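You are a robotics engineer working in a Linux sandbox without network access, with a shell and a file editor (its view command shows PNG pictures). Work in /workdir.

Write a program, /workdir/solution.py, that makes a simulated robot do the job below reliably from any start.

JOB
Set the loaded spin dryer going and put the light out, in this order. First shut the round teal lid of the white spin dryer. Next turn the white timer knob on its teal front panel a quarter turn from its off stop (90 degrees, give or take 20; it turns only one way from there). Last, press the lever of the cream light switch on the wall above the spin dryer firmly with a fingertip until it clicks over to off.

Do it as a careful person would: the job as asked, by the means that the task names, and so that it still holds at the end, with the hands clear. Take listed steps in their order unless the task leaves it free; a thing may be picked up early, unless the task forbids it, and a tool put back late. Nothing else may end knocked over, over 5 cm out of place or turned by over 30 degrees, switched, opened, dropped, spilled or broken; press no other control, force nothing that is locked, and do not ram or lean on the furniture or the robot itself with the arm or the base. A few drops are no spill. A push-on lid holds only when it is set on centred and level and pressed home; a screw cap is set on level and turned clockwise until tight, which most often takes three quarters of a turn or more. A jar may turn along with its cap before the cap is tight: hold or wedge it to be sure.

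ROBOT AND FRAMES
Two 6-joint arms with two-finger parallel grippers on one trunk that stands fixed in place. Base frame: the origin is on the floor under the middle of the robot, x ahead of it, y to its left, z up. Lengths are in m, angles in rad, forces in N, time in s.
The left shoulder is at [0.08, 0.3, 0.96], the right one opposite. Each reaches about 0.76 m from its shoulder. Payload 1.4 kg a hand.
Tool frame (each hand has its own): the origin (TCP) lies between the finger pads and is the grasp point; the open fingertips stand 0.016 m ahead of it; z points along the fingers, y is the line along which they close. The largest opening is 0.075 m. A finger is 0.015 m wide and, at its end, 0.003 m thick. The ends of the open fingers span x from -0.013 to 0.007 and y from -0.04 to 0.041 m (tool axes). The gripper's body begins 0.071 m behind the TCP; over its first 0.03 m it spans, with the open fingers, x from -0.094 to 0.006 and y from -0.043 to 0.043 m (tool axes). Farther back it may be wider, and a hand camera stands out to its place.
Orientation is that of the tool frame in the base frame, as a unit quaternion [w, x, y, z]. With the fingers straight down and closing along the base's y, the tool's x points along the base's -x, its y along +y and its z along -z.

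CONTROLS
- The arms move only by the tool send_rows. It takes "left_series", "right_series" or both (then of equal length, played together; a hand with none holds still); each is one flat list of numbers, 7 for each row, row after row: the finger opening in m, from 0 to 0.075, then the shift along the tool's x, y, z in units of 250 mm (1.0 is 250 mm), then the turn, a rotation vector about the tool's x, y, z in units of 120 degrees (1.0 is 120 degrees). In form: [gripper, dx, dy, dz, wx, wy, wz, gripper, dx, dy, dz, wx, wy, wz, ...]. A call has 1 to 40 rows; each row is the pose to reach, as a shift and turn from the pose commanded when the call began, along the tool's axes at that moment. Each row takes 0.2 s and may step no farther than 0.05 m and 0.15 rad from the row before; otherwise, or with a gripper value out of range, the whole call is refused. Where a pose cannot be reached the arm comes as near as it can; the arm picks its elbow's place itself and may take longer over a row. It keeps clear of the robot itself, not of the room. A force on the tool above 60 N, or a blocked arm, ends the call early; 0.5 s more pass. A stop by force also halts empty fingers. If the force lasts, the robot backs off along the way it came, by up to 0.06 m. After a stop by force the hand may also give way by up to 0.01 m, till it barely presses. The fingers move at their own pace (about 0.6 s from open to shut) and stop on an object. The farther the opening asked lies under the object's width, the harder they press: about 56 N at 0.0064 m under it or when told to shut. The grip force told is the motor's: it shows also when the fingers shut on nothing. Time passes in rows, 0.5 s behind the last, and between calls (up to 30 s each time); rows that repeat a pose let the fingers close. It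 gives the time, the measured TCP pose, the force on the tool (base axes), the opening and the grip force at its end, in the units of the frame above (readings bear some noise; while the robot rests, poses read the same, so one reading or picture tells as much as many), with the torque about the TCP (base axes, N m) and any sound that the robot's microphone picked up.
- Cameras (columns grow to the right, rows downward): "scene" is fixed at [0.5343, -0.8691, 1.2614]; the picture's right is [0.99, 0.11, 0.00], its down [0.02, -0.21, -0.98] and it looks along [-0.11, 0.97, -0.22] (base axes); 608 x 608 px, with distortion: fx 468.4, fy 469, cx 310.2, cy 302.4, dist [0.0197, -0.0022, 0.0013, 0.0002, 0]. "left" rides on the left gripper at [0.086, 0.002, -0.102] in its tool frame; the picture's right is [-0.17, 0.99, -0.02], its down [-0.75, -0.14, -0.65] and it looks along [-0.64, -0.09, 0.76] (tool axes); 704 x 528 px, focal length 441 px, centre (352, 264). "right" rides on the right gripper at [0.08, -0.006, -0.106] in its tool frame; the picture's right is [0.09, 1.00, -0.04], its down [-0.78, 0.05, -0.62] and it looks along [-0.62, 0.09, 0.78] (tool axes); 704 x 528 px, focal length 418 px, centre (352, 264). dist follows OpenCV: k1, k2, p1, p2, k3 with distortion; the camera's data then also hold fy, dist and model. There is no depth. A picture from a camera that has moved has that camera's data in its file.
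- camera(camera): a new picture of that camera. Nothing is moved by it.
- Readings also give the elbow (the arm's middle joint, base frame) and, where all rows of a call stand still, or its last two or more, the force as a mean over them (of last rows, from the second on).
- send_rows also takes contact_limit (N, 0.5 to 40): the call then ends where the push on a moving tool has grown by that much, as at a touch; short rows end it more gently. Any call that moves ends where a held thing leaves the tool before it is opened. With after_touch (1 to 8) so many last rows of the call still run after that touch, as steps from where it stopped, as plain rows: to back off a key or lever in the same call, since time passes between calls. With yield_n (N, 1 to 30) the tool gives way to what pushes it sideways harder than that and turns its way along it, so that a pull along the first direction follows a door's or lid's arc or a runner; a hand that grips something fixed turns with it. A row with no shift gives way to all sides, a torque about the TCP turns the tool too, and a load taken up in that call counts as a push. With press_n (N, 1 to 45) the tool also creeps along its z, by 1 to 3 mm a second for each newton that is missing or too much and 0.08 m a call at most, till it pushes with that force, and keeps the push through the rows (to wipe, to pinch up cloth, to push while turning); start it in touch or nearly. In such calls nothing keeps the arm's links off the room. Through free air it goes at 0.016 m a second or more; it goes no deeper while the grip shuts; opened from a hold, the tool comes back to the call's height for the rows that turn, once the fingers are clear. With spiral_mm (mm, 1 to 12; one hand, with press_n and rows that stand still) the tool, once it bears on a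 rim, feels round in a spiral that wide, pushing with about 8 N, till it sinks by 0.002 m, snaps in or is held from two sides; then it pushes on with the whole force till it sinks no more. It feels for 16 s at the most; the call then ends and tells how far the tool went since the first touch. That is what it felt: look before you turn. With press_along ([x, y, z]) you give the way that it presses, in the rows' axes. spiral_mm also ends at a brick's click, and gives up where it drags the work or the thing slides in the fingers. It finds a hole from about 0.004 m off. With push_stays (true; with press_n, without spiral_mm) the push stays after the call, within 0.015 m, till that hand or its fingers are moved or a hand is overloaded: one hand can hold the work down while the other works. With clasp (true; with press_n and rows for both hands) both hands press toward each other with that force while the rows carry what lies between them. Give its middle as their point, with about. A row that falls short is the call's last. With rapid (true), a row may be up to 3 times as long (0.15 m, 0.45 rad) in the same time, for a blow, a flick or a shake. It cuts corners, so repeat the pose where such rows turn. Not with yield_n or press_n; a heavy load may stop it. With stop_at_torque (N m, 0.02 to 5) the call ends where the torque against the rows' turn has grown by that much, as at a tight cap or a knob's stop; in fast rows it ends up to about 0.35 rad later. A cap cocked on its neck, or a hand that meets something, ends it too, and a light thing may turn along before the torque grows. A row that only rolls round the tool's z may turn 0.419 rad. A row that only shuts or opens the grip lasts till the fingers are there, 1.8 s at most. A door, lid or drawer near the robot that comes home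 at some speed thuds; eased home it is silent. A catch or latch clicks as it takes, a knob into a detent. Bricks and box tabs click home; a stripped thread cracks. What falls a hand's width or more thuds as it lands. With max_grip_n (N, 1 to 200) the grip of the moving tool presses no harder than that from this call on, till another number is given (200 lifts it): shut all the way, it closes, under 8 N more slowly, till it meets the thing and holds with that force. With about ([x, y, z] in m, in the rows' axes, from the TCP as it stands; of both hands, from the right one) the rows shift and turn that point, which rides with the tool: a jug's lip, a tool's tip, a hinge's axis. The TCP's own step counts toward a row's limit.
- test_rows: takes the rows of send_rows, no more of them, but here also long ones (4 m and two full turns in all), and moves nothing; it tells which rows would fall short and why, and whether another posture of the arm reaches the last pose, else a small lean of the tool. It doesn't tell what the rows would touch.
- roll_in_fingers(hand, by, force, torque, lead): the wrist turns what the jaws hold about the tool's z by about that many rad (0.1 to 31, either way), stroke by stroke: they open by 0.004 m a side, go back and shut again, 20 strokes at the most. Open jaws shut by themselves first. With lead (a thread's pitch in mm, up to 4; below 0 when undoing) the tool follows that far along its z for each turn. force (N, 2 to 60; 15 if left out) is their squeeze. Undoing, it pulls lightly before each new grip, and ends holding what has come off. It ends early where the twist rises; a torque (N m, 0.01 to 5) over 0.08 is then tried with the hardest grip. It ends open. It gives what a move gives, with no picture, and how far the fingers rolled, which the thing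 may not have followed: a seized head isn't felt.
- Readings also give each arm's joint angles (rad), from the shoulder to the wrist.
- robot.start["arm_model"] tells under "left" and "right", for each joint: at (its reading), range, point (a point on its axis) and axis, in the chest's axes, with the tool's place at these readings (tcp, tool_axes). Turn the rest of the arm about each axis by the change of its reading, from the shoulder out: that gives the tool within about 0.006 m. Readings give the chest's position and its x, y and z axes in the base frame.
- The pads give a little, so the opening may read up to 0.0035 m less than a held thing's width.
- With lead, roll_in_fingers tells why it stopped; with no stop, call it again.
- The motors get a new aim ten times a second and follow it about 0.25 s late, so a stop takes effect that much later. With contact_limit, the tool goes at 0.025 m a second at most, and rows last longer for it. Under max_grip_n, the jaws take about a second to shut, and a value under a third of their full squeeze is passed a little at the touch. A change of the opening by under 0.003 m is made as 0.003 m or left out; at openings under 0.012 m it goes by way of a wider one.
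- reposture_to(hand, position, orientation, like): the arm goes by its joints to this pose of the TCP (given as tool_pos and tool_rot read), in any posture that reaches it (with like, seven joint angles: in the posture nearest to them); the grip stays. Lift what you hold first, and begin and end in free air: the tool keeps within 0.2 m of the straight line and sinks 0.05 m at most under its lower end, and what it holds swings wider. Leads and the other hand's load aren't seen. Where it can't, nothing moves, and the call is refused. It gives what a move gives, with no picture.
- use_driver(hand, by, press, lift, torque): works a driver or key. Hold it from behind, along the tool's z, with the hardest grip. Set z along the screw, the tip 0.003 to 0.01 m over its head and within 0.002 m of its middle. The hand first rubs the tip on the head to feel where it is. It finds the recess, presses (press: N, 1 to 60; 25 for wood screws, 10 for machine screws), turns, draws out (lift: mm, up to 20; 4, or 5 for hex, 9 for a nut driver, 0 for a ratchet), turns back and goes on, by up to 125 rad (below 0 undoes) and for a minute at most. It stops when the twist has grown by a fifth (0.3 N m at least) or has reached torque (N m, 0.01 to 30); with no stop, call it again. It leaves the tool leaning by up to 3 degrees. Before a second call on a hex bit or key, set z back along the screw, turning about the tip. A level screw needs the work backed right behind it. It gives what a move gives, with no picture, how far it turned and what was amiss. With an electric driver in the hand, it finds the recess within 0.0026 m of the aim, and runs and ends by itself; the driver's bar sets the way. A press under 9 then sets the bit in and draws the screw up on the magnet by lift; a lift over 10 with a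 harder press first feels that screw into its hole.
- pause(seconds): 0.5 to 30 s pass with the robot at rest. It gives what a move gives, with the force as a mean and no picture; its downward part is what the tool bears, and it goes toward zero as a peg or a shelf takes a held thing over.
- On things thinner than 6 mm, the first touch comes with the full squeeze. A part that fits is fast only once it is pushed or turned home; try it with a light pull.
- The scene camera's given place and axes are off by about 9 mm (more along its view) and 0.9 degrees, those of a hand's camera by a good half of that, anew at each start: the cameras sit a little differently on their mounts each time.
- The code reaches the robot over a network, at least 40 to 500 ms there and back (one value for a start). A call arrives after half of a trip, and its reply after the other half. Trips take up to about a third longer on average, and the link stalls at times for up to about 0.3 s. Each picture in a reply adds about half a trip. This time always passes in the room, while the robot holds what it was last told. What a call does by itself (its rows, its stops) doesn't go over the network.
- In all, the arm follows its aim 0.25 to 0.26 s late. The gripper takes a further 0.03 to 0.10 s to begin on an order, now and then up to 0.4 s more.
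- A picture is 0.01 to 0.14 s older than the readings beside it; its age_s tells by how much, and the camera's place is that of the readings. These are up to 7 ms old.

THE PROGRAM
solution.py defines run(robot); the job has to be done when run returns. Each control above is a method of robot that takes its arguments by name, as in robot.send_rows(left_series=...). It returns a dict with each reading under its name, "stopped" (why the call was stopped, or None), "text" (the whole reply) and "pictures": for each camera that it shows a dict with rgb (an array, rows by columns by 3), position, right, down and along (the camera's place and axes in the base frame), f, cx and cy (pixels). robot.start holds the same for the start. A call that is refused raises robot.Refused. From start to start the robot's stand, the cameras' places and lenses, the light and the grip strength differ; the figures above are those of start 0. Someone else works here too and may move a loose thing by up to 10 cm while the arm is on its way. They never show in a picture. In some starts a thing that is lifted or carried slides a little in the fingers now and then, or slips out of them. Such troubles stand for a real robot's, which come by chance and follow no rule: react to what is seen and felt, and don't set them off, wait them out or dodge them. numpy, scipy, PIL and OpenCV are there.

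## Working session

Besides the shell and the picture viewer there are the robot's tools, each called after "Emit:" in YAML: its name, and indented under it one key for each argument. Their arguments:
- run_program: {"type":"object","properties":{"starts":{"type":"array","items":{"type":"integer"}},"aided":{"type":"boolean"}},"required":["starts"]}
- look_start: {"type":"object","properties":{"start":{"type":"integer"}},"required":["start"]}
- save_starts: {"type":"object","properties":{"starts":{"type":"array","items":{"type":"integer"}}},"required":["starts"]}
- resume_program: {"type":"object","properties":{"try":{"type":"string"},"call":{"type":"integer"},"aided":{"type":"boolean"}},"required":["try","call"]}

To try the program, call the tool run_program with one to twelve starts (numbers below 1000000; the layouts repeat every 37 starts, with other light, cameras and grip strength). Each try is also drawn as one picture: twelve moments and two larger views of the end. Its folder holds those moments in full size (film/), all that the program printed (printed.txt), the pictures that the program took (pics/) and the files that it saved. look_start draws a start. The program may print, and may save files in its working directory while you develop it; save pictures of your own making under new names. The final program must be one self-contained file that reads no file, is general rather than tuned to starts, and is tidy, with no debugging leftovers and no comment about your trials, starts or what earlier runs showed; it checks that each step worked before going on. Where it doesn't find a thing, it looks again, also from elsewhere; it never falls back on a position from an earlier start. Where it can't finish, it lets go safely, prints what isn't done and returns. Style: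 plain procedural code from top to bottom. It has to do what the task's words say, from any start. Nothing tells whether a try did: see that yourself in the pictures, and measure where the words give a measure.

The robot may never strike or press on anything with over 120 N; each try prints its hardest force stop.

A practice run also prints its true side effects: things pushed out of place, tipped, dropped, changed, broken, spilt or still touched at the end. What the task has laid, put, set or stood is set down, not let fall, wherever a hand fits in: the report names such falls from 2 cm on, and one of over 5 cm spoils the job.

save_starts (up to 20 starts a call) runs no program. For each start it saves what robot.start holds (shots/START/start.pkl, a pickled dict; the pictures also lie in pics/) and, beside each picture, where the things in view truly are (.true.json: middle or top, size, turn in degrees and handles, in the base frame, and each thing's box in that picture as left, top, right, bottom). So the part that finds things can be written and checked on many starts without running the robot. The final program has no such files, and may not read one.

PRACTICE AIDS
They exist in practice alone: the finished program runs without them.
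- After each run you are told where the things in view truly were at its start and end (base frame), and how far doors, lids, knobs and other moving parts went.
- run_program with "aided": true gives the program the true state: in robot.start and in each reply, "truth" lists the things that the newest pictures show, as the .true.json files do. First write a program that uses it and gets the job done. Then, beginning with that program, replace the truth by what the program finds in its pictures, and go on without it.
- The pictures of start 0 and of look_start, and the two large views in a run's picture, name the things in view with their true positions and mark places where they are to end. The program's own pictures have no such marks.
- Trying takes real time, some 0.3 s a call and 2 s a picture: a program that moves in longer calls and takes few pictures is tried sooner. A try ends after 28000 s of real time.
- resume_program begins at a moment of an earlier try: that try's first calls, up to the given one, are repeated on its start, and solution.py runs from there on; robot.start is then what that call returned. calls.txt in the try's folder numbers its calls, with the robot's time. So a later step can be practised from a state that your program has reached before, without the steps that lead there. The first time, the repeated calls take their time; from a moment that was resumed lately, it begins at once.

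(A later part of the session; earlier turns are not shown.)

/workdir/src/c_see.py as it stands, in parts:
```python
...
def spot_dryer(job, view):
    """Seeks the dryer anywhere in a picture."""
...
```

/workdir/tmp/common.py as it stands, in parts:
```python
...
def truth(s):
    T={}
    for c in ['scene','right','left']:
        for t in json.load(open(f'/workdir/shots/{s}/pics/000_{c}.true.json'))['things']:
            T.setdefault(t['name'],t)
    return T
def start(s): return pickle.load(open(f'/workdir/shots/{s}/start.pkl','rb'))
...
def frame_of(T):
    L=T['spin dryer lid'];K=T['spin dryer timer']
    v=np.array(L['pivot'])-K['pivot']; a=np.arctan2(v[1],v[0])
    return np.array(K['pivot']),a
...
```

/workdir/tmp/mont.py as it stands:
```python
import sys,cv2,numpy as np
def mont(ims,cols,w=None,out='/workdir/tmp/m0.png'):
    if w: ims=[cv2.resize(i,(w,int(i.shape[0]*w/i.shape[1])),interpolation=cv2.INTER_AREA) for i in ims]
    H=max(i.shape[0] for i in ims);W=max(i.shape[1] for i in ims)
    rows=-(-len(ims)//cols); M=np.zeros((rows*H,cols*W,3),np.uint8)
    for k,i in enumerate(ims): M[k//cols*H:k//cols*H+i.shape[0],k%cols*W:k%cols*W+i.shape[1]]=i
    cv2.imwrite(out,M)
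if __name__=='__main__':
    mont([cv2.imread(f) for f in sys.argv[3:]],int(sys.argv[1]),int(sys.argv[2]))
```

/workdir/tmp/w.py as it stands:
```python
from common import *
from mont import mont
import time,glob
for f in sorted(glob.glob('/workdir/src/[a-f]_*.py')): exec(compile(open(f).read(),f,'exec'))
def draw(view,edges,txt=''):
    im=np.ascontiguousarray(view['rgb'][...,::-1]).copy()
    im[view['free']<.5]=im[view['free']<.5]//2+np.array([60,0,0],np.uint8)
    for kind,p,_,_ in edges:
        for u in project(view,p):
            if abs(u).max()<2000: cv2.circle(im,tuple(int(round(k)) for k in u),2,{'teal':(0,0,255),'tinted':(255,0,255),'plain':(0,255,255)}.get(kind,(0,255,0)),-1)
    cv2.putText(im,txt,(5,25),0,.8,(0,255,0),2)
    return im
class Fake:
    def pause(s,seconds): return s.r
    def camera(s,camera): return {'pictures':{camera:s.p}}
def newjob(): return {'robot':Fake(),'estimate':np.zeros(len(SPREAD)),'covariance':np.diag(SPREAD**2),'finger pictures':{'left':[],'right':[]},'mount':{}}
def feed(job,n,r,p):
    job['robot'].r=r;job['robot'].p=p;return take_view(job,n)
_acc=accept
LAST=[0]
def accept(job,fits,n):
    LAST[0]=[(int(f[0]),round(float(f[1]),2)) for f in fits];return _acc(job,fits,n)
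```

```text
l True (106, 0.95) eye [-0.2   0.13  0.41] err [-15.  -7.  -2.] 0.1 jump [ 3. -1.  4.] slip [ 0. -0.  1.  7. -0.  1.] lid 75.0 0.3 0.3s
l True (64, 0.98) eye [0.3  0.26 0.49] err [-18.  -6.  -1.] 0.2 jump [-4. -2.  1.] slip [-1. -1.  1. -3.  5. -2.] lid 0.0 0.13 0.3s
l False (30, 0.91) eye [-0.03  0.32  0.18] err [-18.  -6.  -1.] 0.2 jump [0. 0. 0.] slip [0. 0. 0. 0. 0. 0.] lid 79.5 0.27 0.3s
l True (61, 0.95) eye [0.11 0.34 0.21] err [-20.  -5.   3.] 0.4 jump [ 4. -7. -3.] slip [ 2.  0. -1.  0.  4.  2.] lid 84.0 0.1 0.3s
r True (168, 0.93) eye [-0.43  0.15  0.37] err [-17.  -1.   3.] 0.5 jump [-24.   6.  -5.] slip [-2. -1. -0.  1. -1. -0.] lid 88.5 0.34 0.3s
r True (163, 0.92) eye [-0.2  -0.01  0.26] err [-16.   1.   3.] 0.6 jump [-5. -1. -4.] slip [-1. -1. -1. -1.  0.  4.] lid 87.0 0.21 0.3s
r True (113, 0.88) eye [-0.41 -0.15  0.12] err [-17.   1.   3.] 0.5 jump [ 2. -1. -1.] slip [ 1.  0. -0.  3. -1.  1.] lid 85.5 0.8 0.3s
r True (98, 0.96) eye [-0.2   0.15  0.16] err [-16.   2.   4.] 0.5 jump [-2.  0. -2.] slip [-1. -1. -1.  0.  3. -0.] lid 85.5 0.54 0.3s
r True (56, 0.72) eye [0.   0.24 0.4 ] err [-16.   2.   4.] 0.5 jump [-2.  2. -1.] slip [-2.  0. -1. -0.  1. -0.] lid 84.0 0.38 0.3s
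r True (96, 0.93) eye [-0.11  0.03  0.35] err [-15.   3.   4.] 0.5 jump [-3.  2. -3.] slip [-3. -1. -2. -2. -0.  3.] lid 0.0 0.07 0.3s
[ 0.8  0.6 -0.4  5.8 -0.5  1.3  0.  -0.6  0.6  3.2  0.4 -0.2]
start 4 40.5
s True (180, 0.99) eye [-0.87 -0.45  0.83] err [-1. -8.  6.] -0.5 jump  slip [ 0. -0.  0. -0.  3. -0.] lid 40.5 0.76 0.6s
l True (95, 0.85) eye [-0.01  0.32  0.37] err [  5. -10.   2.] -0.5 jump [-5.  6.  5.] slip [-0.  0.  0. -1. -1. -0.] lid 40.5 0.61 0.3s
l True (89, 0.83) eye [-0.23  0.17  0.13] err [ -1. -10.   5.] -0.4 jump [-2. -9.  4.] slip [ 1. -0.  0.  3. -2.  1.] lid 36.0 0.79 0.3s
l True (53, 0.91) eye [0.25 0.28 0.47] err [ -2. -10.   6.] -0.3 jump [-2. -1. -1.] slip [ 0. -1. -0. -3. -1. -1.] lid 39.0 0.51 0.3s
l True (137, 0.87) eye [-0.19  0.2   0.33] err [-2. -7.  3.] -0.5 jump [-4. -0.  0.] slip [-1. -2.  0.  6.  0.  4.] lid 40.5 0.64 0.4s
l True (49, 0.86) eye [0.08 0.18 0.44] err [-1. -7.  3.] -0.5 jump [-2. -1.  0.] slip [ 1. -1.  0. -3. -4. -2.] lid 40.5 0.21 0.3s
l True (87, 0.89) eye [0.13 0.34 0.36] err [-1. -7.  4.] -0.5 jump [ 1. -1. -4.] slip [ 1.  0. -3. -5. -6. -1.] lid 40.5 0.17 0.3s
r True (165, 0.86) eye [-0.59  0.37  0.36] err [-1. -6.  4.] -0.4 jump [-6.  8. -0.] slip [-1. -1. -0.  0. -1.  1.] lid 42.0 0.96 0.3s
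r True (97, 0.94) eye [-0.24 -0.12  0.15] err [-1. -3.  2.] -0.2 jump [-21.  -9.  -9.] slip [-0. -3. -1. -5. -0.  7.] lid 39.0 0.31 0.3s
r True (112, 0.93) eye [-0.39  0.19  0.11] err [-1. -2.  2.] -0.2 jump [-2.  2. -1.] slip [-1. -1. -0. -2. -2.  1.] lid 39.0 0.86 0.3s
r True (145, 0.99) eye [-0.42 -0.02  0.29] err [-1. -2.  3.] -0.0 jump [-2.  1.  1.] slip [-0. -1.  0.  4. -2. -3.] lid 40.5 0.74 0.4s
r True (97, 0.89) eye [-0.39  0.08  0.15] err [-1. -2.  3.] -0.1 jump [-0. -1. -0.] slip [ 1. -0. -0. -0. -1. -0.] lid 39.0 0.79 0.3s
r True (171, 0.9) eye [-0.37  0.2   0.31] err [-1. -1.  3.] -0.0 jump [-1.  3.  1.] slip [-2. -1.  1. -5. -2.  2.] lid 40.5 0.85 0.3s
[ 0.2 -0.4 -0.3  1.1 -1.1 -1.1 -0.7  0.   0.8  0.3  1.7 -4.1]
start 15 43.4
s False (69, 0.45) eye [-1.42 -1.35  1.45] err [-383.  245. -669.] -38.2 jump  slip [0. 0. 0. 0. 0. 0.] lid 85.5 0.1 0.5s
l False (0, 0.0) eye [0.13 0.24 1.05] err [-383.  245. -669.] -38.2 jump [0. 0. 0.] slip [0. 0. 0. 0. 0. 0.] lid 87.0 0.04 0.3s
l False (0, 0.0) eye [0.32 0.27 0.86] err [-383.  245. -669.] -38.2 jump [0. 0. 0.] slip [0. 0. 0. 0. 0. 0.] lid 0.0 0.0 0.3s
l False (27, 0.64) eye [0.41 0.14 1.24] err [-383.  245. -669.] -38.2 jump [0. 0. 0.] slip [0. 0. 0. 0. 0. 0.] lid 87.0 0.15 0.3s
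l False (24, 0.67) eye [ 0.26 -0.02  1.14] err [-383.  245. -669.] -38.2 jump [0. 0. 0.] slip [0. 0. 0. 0. 0. 0.] lid 87.0 0.34 0.3s
l False (8, 0.5) eye [0.15 0.18 0.99] err [-383.  245. -669.] -38.2 jump [0. 0. 0.] slip [0. 0. 0. 0. 0. 0.] lid 85.5 0.1 0.3s
l False (0, 0.0) eye [0.31 0.16 1.1 ] err [-383.  245. -669.] -38.2 jump [0. 0. 0.] slip [0. 0. 0. 0. 0. 0.] lid 0.0 0.0 0.2s
r False (0, 0.0) eye [ 0.14 -0.29  1.05] err [-383.  245. -669.] -38.2 jump [0. 0. 0.] slip [0. 0. 0. 0. 0. 0.] lid 0.0 0.0 0.3s
r False (0, 0.0) eye [ 0.26 -0.51  0.8 ] err [-383.  245. -669.] -38.2 jump [0. 0. 0.] slip [0. 0. 0. 0. 0. 0.] lid 0.0 0.0 0.3s
r True (47, 0.94) eye [ 0.42 -0.15  1.38] err [-505.  252. -857.] -38.2 jump [134. -10. 203.] slip [ 0. -0.  0. -1. -1. -0.] lid 10.5 0.03 0.3s
r False (29, 0.42) eye [ 0.51 -0.37  1.31] err [-505.  252. -857.] -38.2 jump [0. 0. 0.] slip [0. 0. 0. 0. 0. 0.] lid 58.5 0.06 0.3s
r False (0, 0.0) eye [ 0.33 -0.33  1.23] err [-505.  252. -857.] -38.2 jump [0. 0. 0.] slip [0. 0. 0. 0. 0. 0.] lid 0.0 0.0 0.2s
r False (0, 0.0) eye [ 0.3  -0.48  1.18] err [-505.  252. -857.] -38.2 jump [0. 0. 0.] slip [0. 0. 0. 0. 0. 0.] lid 0.0 0.0 0.2s
[ 0.   0.   0.   0.   0.   0.  -0.  -0.9 -0.9 -3.7 -1.3 -1.9]
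start 18 88.0
s True (181, 0.97) eye [-0.72 -0.36  0.72] err [-13.  12. -13.] 0.8 jump  slip [ 0. -0. -0.  9. -2.  0.] lid 84.0 0.98 0.6s
l True (98, 0.97) eye [0.04 0.49 0.37] err [-7.  5. -4.] 0.7 jump [  6.  22. -18.] slip [-0.  1. -1.  1. -1.  0.] lid 90.0 0.16 0.3s
l False (8, 0.8) eye [0.32 0.43 0.19] err [-7.  5. -4.] 0.7 jump [0. 0. 0.] slip [0. 0. 0. 0. 0. 0.] lid 87.0 0.55 0.3s
l True (53, 0.98) eye [0.28 0.21 0.36] err [-6.  5. -4.] 0.6 jump [-2.  1. -1.] slip [-1. -0. -0. -2. -0. -1.] lid 85.5 0.17 0.3s
l True (61, 0.73) eye [0.05 0.18 0.37] err [-5.  5. -4.] 0.6 jump [-3.  2. -0.] slip [-2.  1. -0.  5.  5.  1.] lid 91.5 0.08 0.3s
l True (132, 0.91) eye [-0.12  0.23  0.34] err [-5.  4. -5.] 0.6 jump [-1.  2. -3.] slip [-2. -1. -1.  2.  7. -2.] lid 87.0 0.25 0.3s
l True (95, 0.93) eye [0.12 0.48 0.32] err [-6.  5. -3.] 0.6 jump [ 3. -2.  0.] slip [ 2. -0.  0.  2. -3.  2.] lid 84.0 0.31 0.3s
r True (143, 0.97) eye [-0.34  0.11  0.37] err [-1.  7. -1.] 1.1 jump [-2. 10.  7.] slip [-3.  0. -1.  1. -3.  1.] lid 82.5 0.61 0.3s
r True (84, 0.84) eye [-0.26 -0.21  0.13] err [ 3. 11. -1.] 1.4 jump [-9.  5. -7.] slip [-3. -1. -2. -1. -0.  4.] lid 90.0 0.81 0.3s
r True (52, 0.67) eye [0.02 0.2  0.52] err [ 4. 12. -0.] 1.5 jump [ 1.  3. -3.] slip [-1.  1. -2.  1.  1. -1.] lid 85.5 0.38 0.3s
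r True (94, 0.84) eye [-0.06 -0.12  0.46] err [ 4. 12.  0.] 1.5 jump [ 1.  1. -2.] slip [-0.  1. -1. -1. -1.  3.] lid 82.5 0.2 0.3s
r True (49, 0.83) eye [-0.24  0.02  0.15] err [ 4. 12. -0.] 1.6 jump [-1.  1. -0.] slip [-1.  0. -0. -1. -0.  1.] lid 88.5 0.75 0.3s
r True (146, 0.88) eye [-0.21  0.01  0.39] err [ 5. 13. -0.] 1.6 jump [-3.  0. -0.] slip [-2. -1. -0. -1. -0.  3.] lid 82.5 0.33 0.3s
[ 1.6  0.2  0.3  2.3  1.9  1.6  1.6 -1.3  0.7 -3.2  0.4  0.5]
start 36 76.7
s True (157, 0.9) eye [-0.56 -0.54  0.71] err [-16.   9.  13.] 0.1 jump  slip [ 0. -0.  0. -6. -2.  0.] lid 76.5 0.98 0.6s
l True (106, 0.88) eye [-0.04  0.52  0.37] err [-12.  -1.   5.] 0.4 jump [ 2. 24.  5.] slip [-0.  1.  1. -1.  1.  1.] lid 75.0 0.18 0.3s
l False (3, 1.0) eye [0.29 0.51 0.13] err [-12.  -1.   5.] 0.4 jump [0. 0. 0.] slip [0. 0. 0. 0. 0. 0.] lid 76.5 0.53 0.3s
l True (116, 0.93) eye [-0.22  0.15  0.29] err [-9.  0.  4.] 0.1 jump [-6. -1. -5.] slip [-1. -1. -0.  3.  0.  3.] lid 78.0 0.28 0.4s
l True (73, 0.97) eye [-0.21  0.21  0.2 ] err [-9. -0.  5.] 0.2 jump [-1. -0. -1.] slip [-0. -1. -0.  1.  2. -3.] lid 78.0 0.42 0.3s
l True (46, 1.0) eye [0.21 0.25 0.54] err [-10.   0.   4.] 0.2 jump [-2. -1.  3.] slip [-0. -1.  2. -6.  1. -2.] lid 6.0 0.11 0.3s
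l False (16, 0.7) eye [0.02 0.33 0.13] err [-10.   0.   4.] 0.2 jump [0. 0. 0.] slip [0. 0. 0. 0. 0. 0.] lid 73.5 0.33 0.2s
r True (167, 0.89) eye [-0.47  0.17  0.37] err [-9.  2.  4.] 0.2 jump [-14.   4.  -5.] slip [-0. -1.  0.  0.  0.  0.] lid 69.0 0.51 0.3s
r True (130, 0.98) eye [-0.21 -0.04  0.2 ] err [-11.   0.   4.] -0.0 jump [ 2. -6.  0.] slip [ 1. -1.  1. -2.  5.  4.] lid 76.5 0.4 0.3s
r True (112, 0.97) eye [-0.37 -0.27  0.17] err [-12.  -0.   4.] -0.1 jump [ 3. -1.  1.] slip [ 1.  1.  0.  3. -1.  2.] lid 73.5 0.73 0.3s
r True (101, 1.0) eye [-0.19  0.16  0.15] err [-12.  -0.   3.] -0.1 jump [-2.  0. -1.] slip [-1. -1. -0. -2.  2. -2.] lid 75.0 0.71 0.3s
r True (121, 0.88) eye [-0.14  0.21  0.47] err [-12.  -0.   4.] -0.1 jump [ 0.  1. -2.] slip [-1.  0. -1. -3. -1. -3.] lid 76.5 0.46 0.3s
r True (121, 0.93) eye [-0.45 -0.06  0.11] err [-12.  -1.   3.] -0.1 jump [3. 1. 1.] slip [ 1.  2.  1.  5. -1.  1.] lid 76.5 0.8 0.3s
[ 0.3  0.2  0.1  3.1 -0.6 -2.2 -0.8 -0.5  0.5  3.3  1.1 -0.7]
start 32 71.9
s True (179, 0.99) eye [-1.38 -0.27  0.81] err [14.  2. -7.] -0.6 jump  slip [-0.  0. -0.  3. -1. -0.] lid 69.0 1.0 0.7s
l True (66, 0.93) eye [0.01 0.32 0.39] err [ 5. -2. -2.] -0.2 jump [  3. -10.  -8.] slip [ 0.  0. -0. -1. -0. -0.] lid 69.0 0.32 0.3s
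l True (62, 0.79) eye [-0.22  0.09  0.18] err [-2. -1.  2.] -0.1 jump [  3. -10.   3.] slip [ 2.  2. -0.  1. -1. -1.] lid 76.5 0.52 0.3s
l True (75, 0.95) eye [0.2  0.41 0.32] err [-3. -2.  2.] 0.0 jump [-4. -2.  0.] slip [-0. -2. -0. -4. -6. -4.] lid 72.0 0.33 0.3s
l True (50, 0.75) eye [0.07 0.17 0.45] err [-3. -2.  2.] -0.0 jump [-0. -0.  1.] slip [-0. -0.  1. -1.  3. -0.] lid 15.0 0.02 0.3s
l True (102, 0.93) eye [-0.19  0.2   0.32] err [-3. -1.  2.] -0.0 jump [-0.  1.  0.] slip [-1.  0.  0. 10. -3. -0.] lid 67.5 0.35 0.3s
l True (112, 0.9) eye [-0.06  0.23  0.52] err [-2. -2.  3.] -0.0 jump [ 1.  2. -0.] slip [-1.  1.  0.  5.  1. -3.] lid 70.5 0.48 0.3s
r True (158, 0.86) eye [-0.57  0.36  0.38] err [-2. -2.  3.] -0.1 jump [-14.   2.  -7.] slip [ 0. -1. -0. -0.  0.  0.] lid 64.5 0.5 0.3s
r True (93, 0.78) eye [-0.26 -0.13  0.13] err [-3. -3.  4.] -0.3 jump [ -4. -12.  -2.] slip [ 2.  0. -0. -3.  1. -1.] lid 69.0 0.83 0.3s
r True (117, 0.97) eye [-0.22  0.11  0.2 ] err [-3. -3.  3.] -0.3 jump [-1.  2. -1.] slip [-1. -1. -0. -3.  1.  2.] lid 64.5 0.29 0.3s
r True (177, 1.0) eye [-0.34  0.    0.39] err [-3. -3.  3.] -0.4 jump [ 0. -2. -1.] slip [ 1. -0. -0. -2.  1.  2.] lid 66.0 0.48 0.4s
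r True (167, 0.97) eye [-0.36  0.25  0.32] err [-3. -3.  3.] -0.3 jump [1. 1. 1.] slip [-1.  1.  1.  1. -3.  3.] lid 69.0 0.84 0.3s
r True (141, 0.99) eye [-0.44  0.12  0.17] err [-3. -3.  2.] -0.4 jump [-0. -1.  1.] slip [ 1. -0.  1.  1.  1.  2.] lid 70.5 0.91 0.3s
[-0.2 -0.6  0.   1.3 -0.7  0.2 -1.1  0.6 -0.3  3.8  0.  -2.1]
```

```bash
cd /workdir/tmp
cat > u2.py <<'EOF'
exec(open('w.py').read())
def test(s,n,r,p,o,a):
    job=newjob();v=feed(job,n,r,p);ok=spot_dryer(job,v);e=job['estimate']
    return '%s %s %s %s'%(n[0],max(LAST[0],key=lambda f:f[0]*f[1],default=0),((e[:3]-o)*1000).round() if ok else '-',np.degrees(e[3]-a).round(1) if ok else '')
for s in [24,4,15,18,36,32]:
    o,D,lid,log=pickle.load(open(f'../runs/007_start{s}/log.pkl','rb'))
    print(s,[test(s,*log[i],o,np.arctan2(D[1,0],D[0,0])) for i in (4,10)])
for s in range(40):
    d=start(s);o,a=frame_of(truth(s))
    print(s,[test(s,n,d,d['pictures'][n],o,a) for n in ['scene','left','right']])
EOF
python3 u2.py
```

```text
24 ['l (85, 0.74) [ 62. -39.  33.] 5.1', 'r (168, 0.93) [-7.  6.  1.] 0.5']
4 ['l (98, 0.88) [ 8. -6. -0.] 0.6', 'r (167, 0.87) [ 35. -18.   5.] -3.2']
15 ['l (65, 0.51) - ', 'r (108, 0.95) [ 9. -2.  1.] 1.2']
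18 ['l (99, 1.0) [ -8. -10.   2.] 0.5', 'r (145, 0.97) [17.  3.  2.] 0.4']
36 ['l (97, 0.82) [ -7. -26.   4.] -0.9', 'r (166, 0.89) [-4.  3.  4.] -0.6']
32 ['l (59, 0.56) - ', 'r (159, 0.87) [ 2. -2.  2.] -1.3']
0 ['s (154, 0.92) [-18.  -2.   3.] -0.2', 'l (25, 0.46) - ', 'r (37, 0.37) - ']
1 ['s (147, 0.9) [-22.  22.  -2.] -0.7', 'l (27, 0.63) - ', 'r (93, 1.0) [-16.   4.  14.] 1.5']
2 ['s (154, 0.79) [-17. -11.  -8.] 0.6', 'l (42, 0.59) - ', 'r (25, 0.24) - ']
3 ['s (86, 0.48) - ', 'l (24, 0.33) - ', 'r (81, 0.99) [ 2. -8. -1.] -1.1']
4 ['s (177, 0.98) [-0. -9.  5.] -0.5', 'l (38, 0.46) - ', 'r 0 - ']
5 ['s (120, 0.75) [-5. -2. -2.] 0.3', 'l (13, 0.13) - ', 'r (112, 0.93) [-13.   3.  -1.] 2.3']
6 ['s (161, 0.89) [ 7.  5. -6.] -0.3', 'l (48, 0.37) - ', 'r 0 - ']
7 ['s (169, 0.86) [-28.   2.   4.] 0.6', 'l (26, 0.43) - ', 'r (85, 1.0) [16. -8.  2.] -1.9']
8 ['s (138, 0.85) [ 4. -0. -0.] -0.7', 'l (27, 0.25) - ', 'r (27, 0.31) - ']
9 ['s (118, 0.64) [ -7. -13.   9.] 0.1', 'l (28, 0.4) - ', 'r (95, 1.0) [-9.  2. -6.] 0.3']
10 ['s (136, 0.83) [-6.  9. -3.] -0.5', 'l (14, 0.14) - ', 'r (33, 0.25) - ']
11 ['s (151, 0.94) [-13.  -2.  -5.] -0.4', 'l (42, 0.63) - ', 'r (91, 0.99) [-2.  6.  3.] 2.2']
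12 ['s (143, 0.89) [  3. -13.   4.] -0.7', 'l (46, 0.52) - ', 'r (92, 0.99) [-1. -8. -2.] -1.1']
13 ['s (141, 0.78) [14. 11.  2.] -0.6', 'l (12, 0.11) - ', 'r (112, 0.92) [-24.   4.  -3.] 3.9']
14 ['s (48, 0.37) - ', 'l (44, 0.52) - ', 'r (107, 1.0) [-3. -1. -4.] -3.0']
15 ['s (69, 0.45) - ', 'l (22, 0.28) - ', 'r (36, 0.27) - ']
16 ['s (158, 0.85) [-16.   6.   8.] -0.2', 'l (27, 0.28) - ', 'r (96, 1.0) [-5. -5. -4.] -2.2']
17 ['s (157, 0.88) [  5. -15.  -8.] -0.3', 'l (12, 0.13) - ', 'r (105, 0.89) [  6. -12.   1.] -4.4']
18 ['s (146, 0.78) [-14.  11. -15.] 0.9', 'l (36, 0.52) - ', 'r (81, 0.92) [13. -0.  5.] 0.7']
19 ['s (162, 0.89) [25.  8.  5.] -0.8', 'l (39, 0.59) - ', 'r (26, 0.27) - ']
20 ['s (118, 0.73) [ 5. 12. -4.] -0.7', 'l (21, 0.45) - ', 'r (109, 0.91) [-7.  1. -1.] 1.5']
21 ['s (184, 0.94) [ -3.  22. -11.] 0.2', 'l (11, 0.11) - ', 'r (86, 0.77) [-10.  -4.  -2.] -0.6']
22 ['s (153, 0.89) [-2.  3. -2.] -0.6', 'l (31, 0.31) - ', 'r (104, 1.0) [-10.  -7.  -1.] 1.4']
23 ['s (42, 0.33) - ', 'l (36, 0.54) - ', 'r (106, 1.0) [ 9. -6. -3.] -4.4']
24 ['s (145, 0.86) [-2. -7. -0.] -0.7', 'l (38, 0.42) - ', 'r (97, 0.99) [-14.   0.  -3.] 0.5']
25 ['s (46, 0.34) - ', 'l (30, 0.56) - ', 'r (103, 0.98) [-8.  2.  0.] 2.6']
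26 ['s (196, 1.0) [10.  9.  6.] -0.6', 'l (30, 0.33) - ', 'r 0 - ']
27 ['s (104, 0.89) [ 12. -22.  -0.] -1.7', 'l (20, 0.27) - ', 'r (110, 0.84) [-24.   6.  -5.] 1.4']
28 ['s (119, 0.89) [-9. -2.  4.] -0.8', 'l (28, 0.3) - ', 'r (99, 0.97) [-6. -3.  0.] 1.1']
29 ['s (44, 0.33) - ', 'l (29, 0.56) - ', 'r (84, 1.0) [-7.  5.  5.] 3.3']
30 ['s (151, 0.94) [ 5. -5. -5.] -1.3', 'l (33, 0.75) - ', 'r (70, 1.0) [-1. -3. -2.] 0.0']
31 ['s (42, 0.31) - ', 'l (41, 0.57) - ', 'r (25, 0.29) - ']
32 ['s (157, 0.87) [14.  2. -6.] -0.6', 'l (37, 0.54) - ', 'r (24, 0.23) - ']
33 ['s (169, 0.86) [-22.   0.  13.] -0.1', 'l (23, 0.35) - ', 'r (96, 0.88) [-35.  -2.  -6.] 2.6']
34 ['s (146, 0.86) [-17. -14.   4.] 0.5', 'l (19, 0.26) - ', 'r (105, 1.0) [-17.  10.  -1.] 2.8']
35 ['s (152, 0.85) [-7. -9. -2.] -0.2', 'l (32, 0.36) - ', 'r (31, 0.32) - ']
36 ['s (157, 0.9) [-16.   9.  13.] 0.2', 'l (23, 0.31) - ', 'r (91, 0.91) [-10.   2.  -4.] -0.3']
37 ['s (140, 0.74) [ 6. 13.  3.] -0.1', 'l (26, 0.44) - ', 'r (32, 0.37) - ']
38 ['s (147, 0.8) [ 7.  5. -2.] -0.1', 'l (26, 0.33) - ', 'r (76, 1.0) [-7.  3.  0.] 2.2']
39 ['s (173, 0.94) [ 23. -16.   4.] -1.2', 'l (57, 0.55) - ', 'r (22, 0.28) - ']
```

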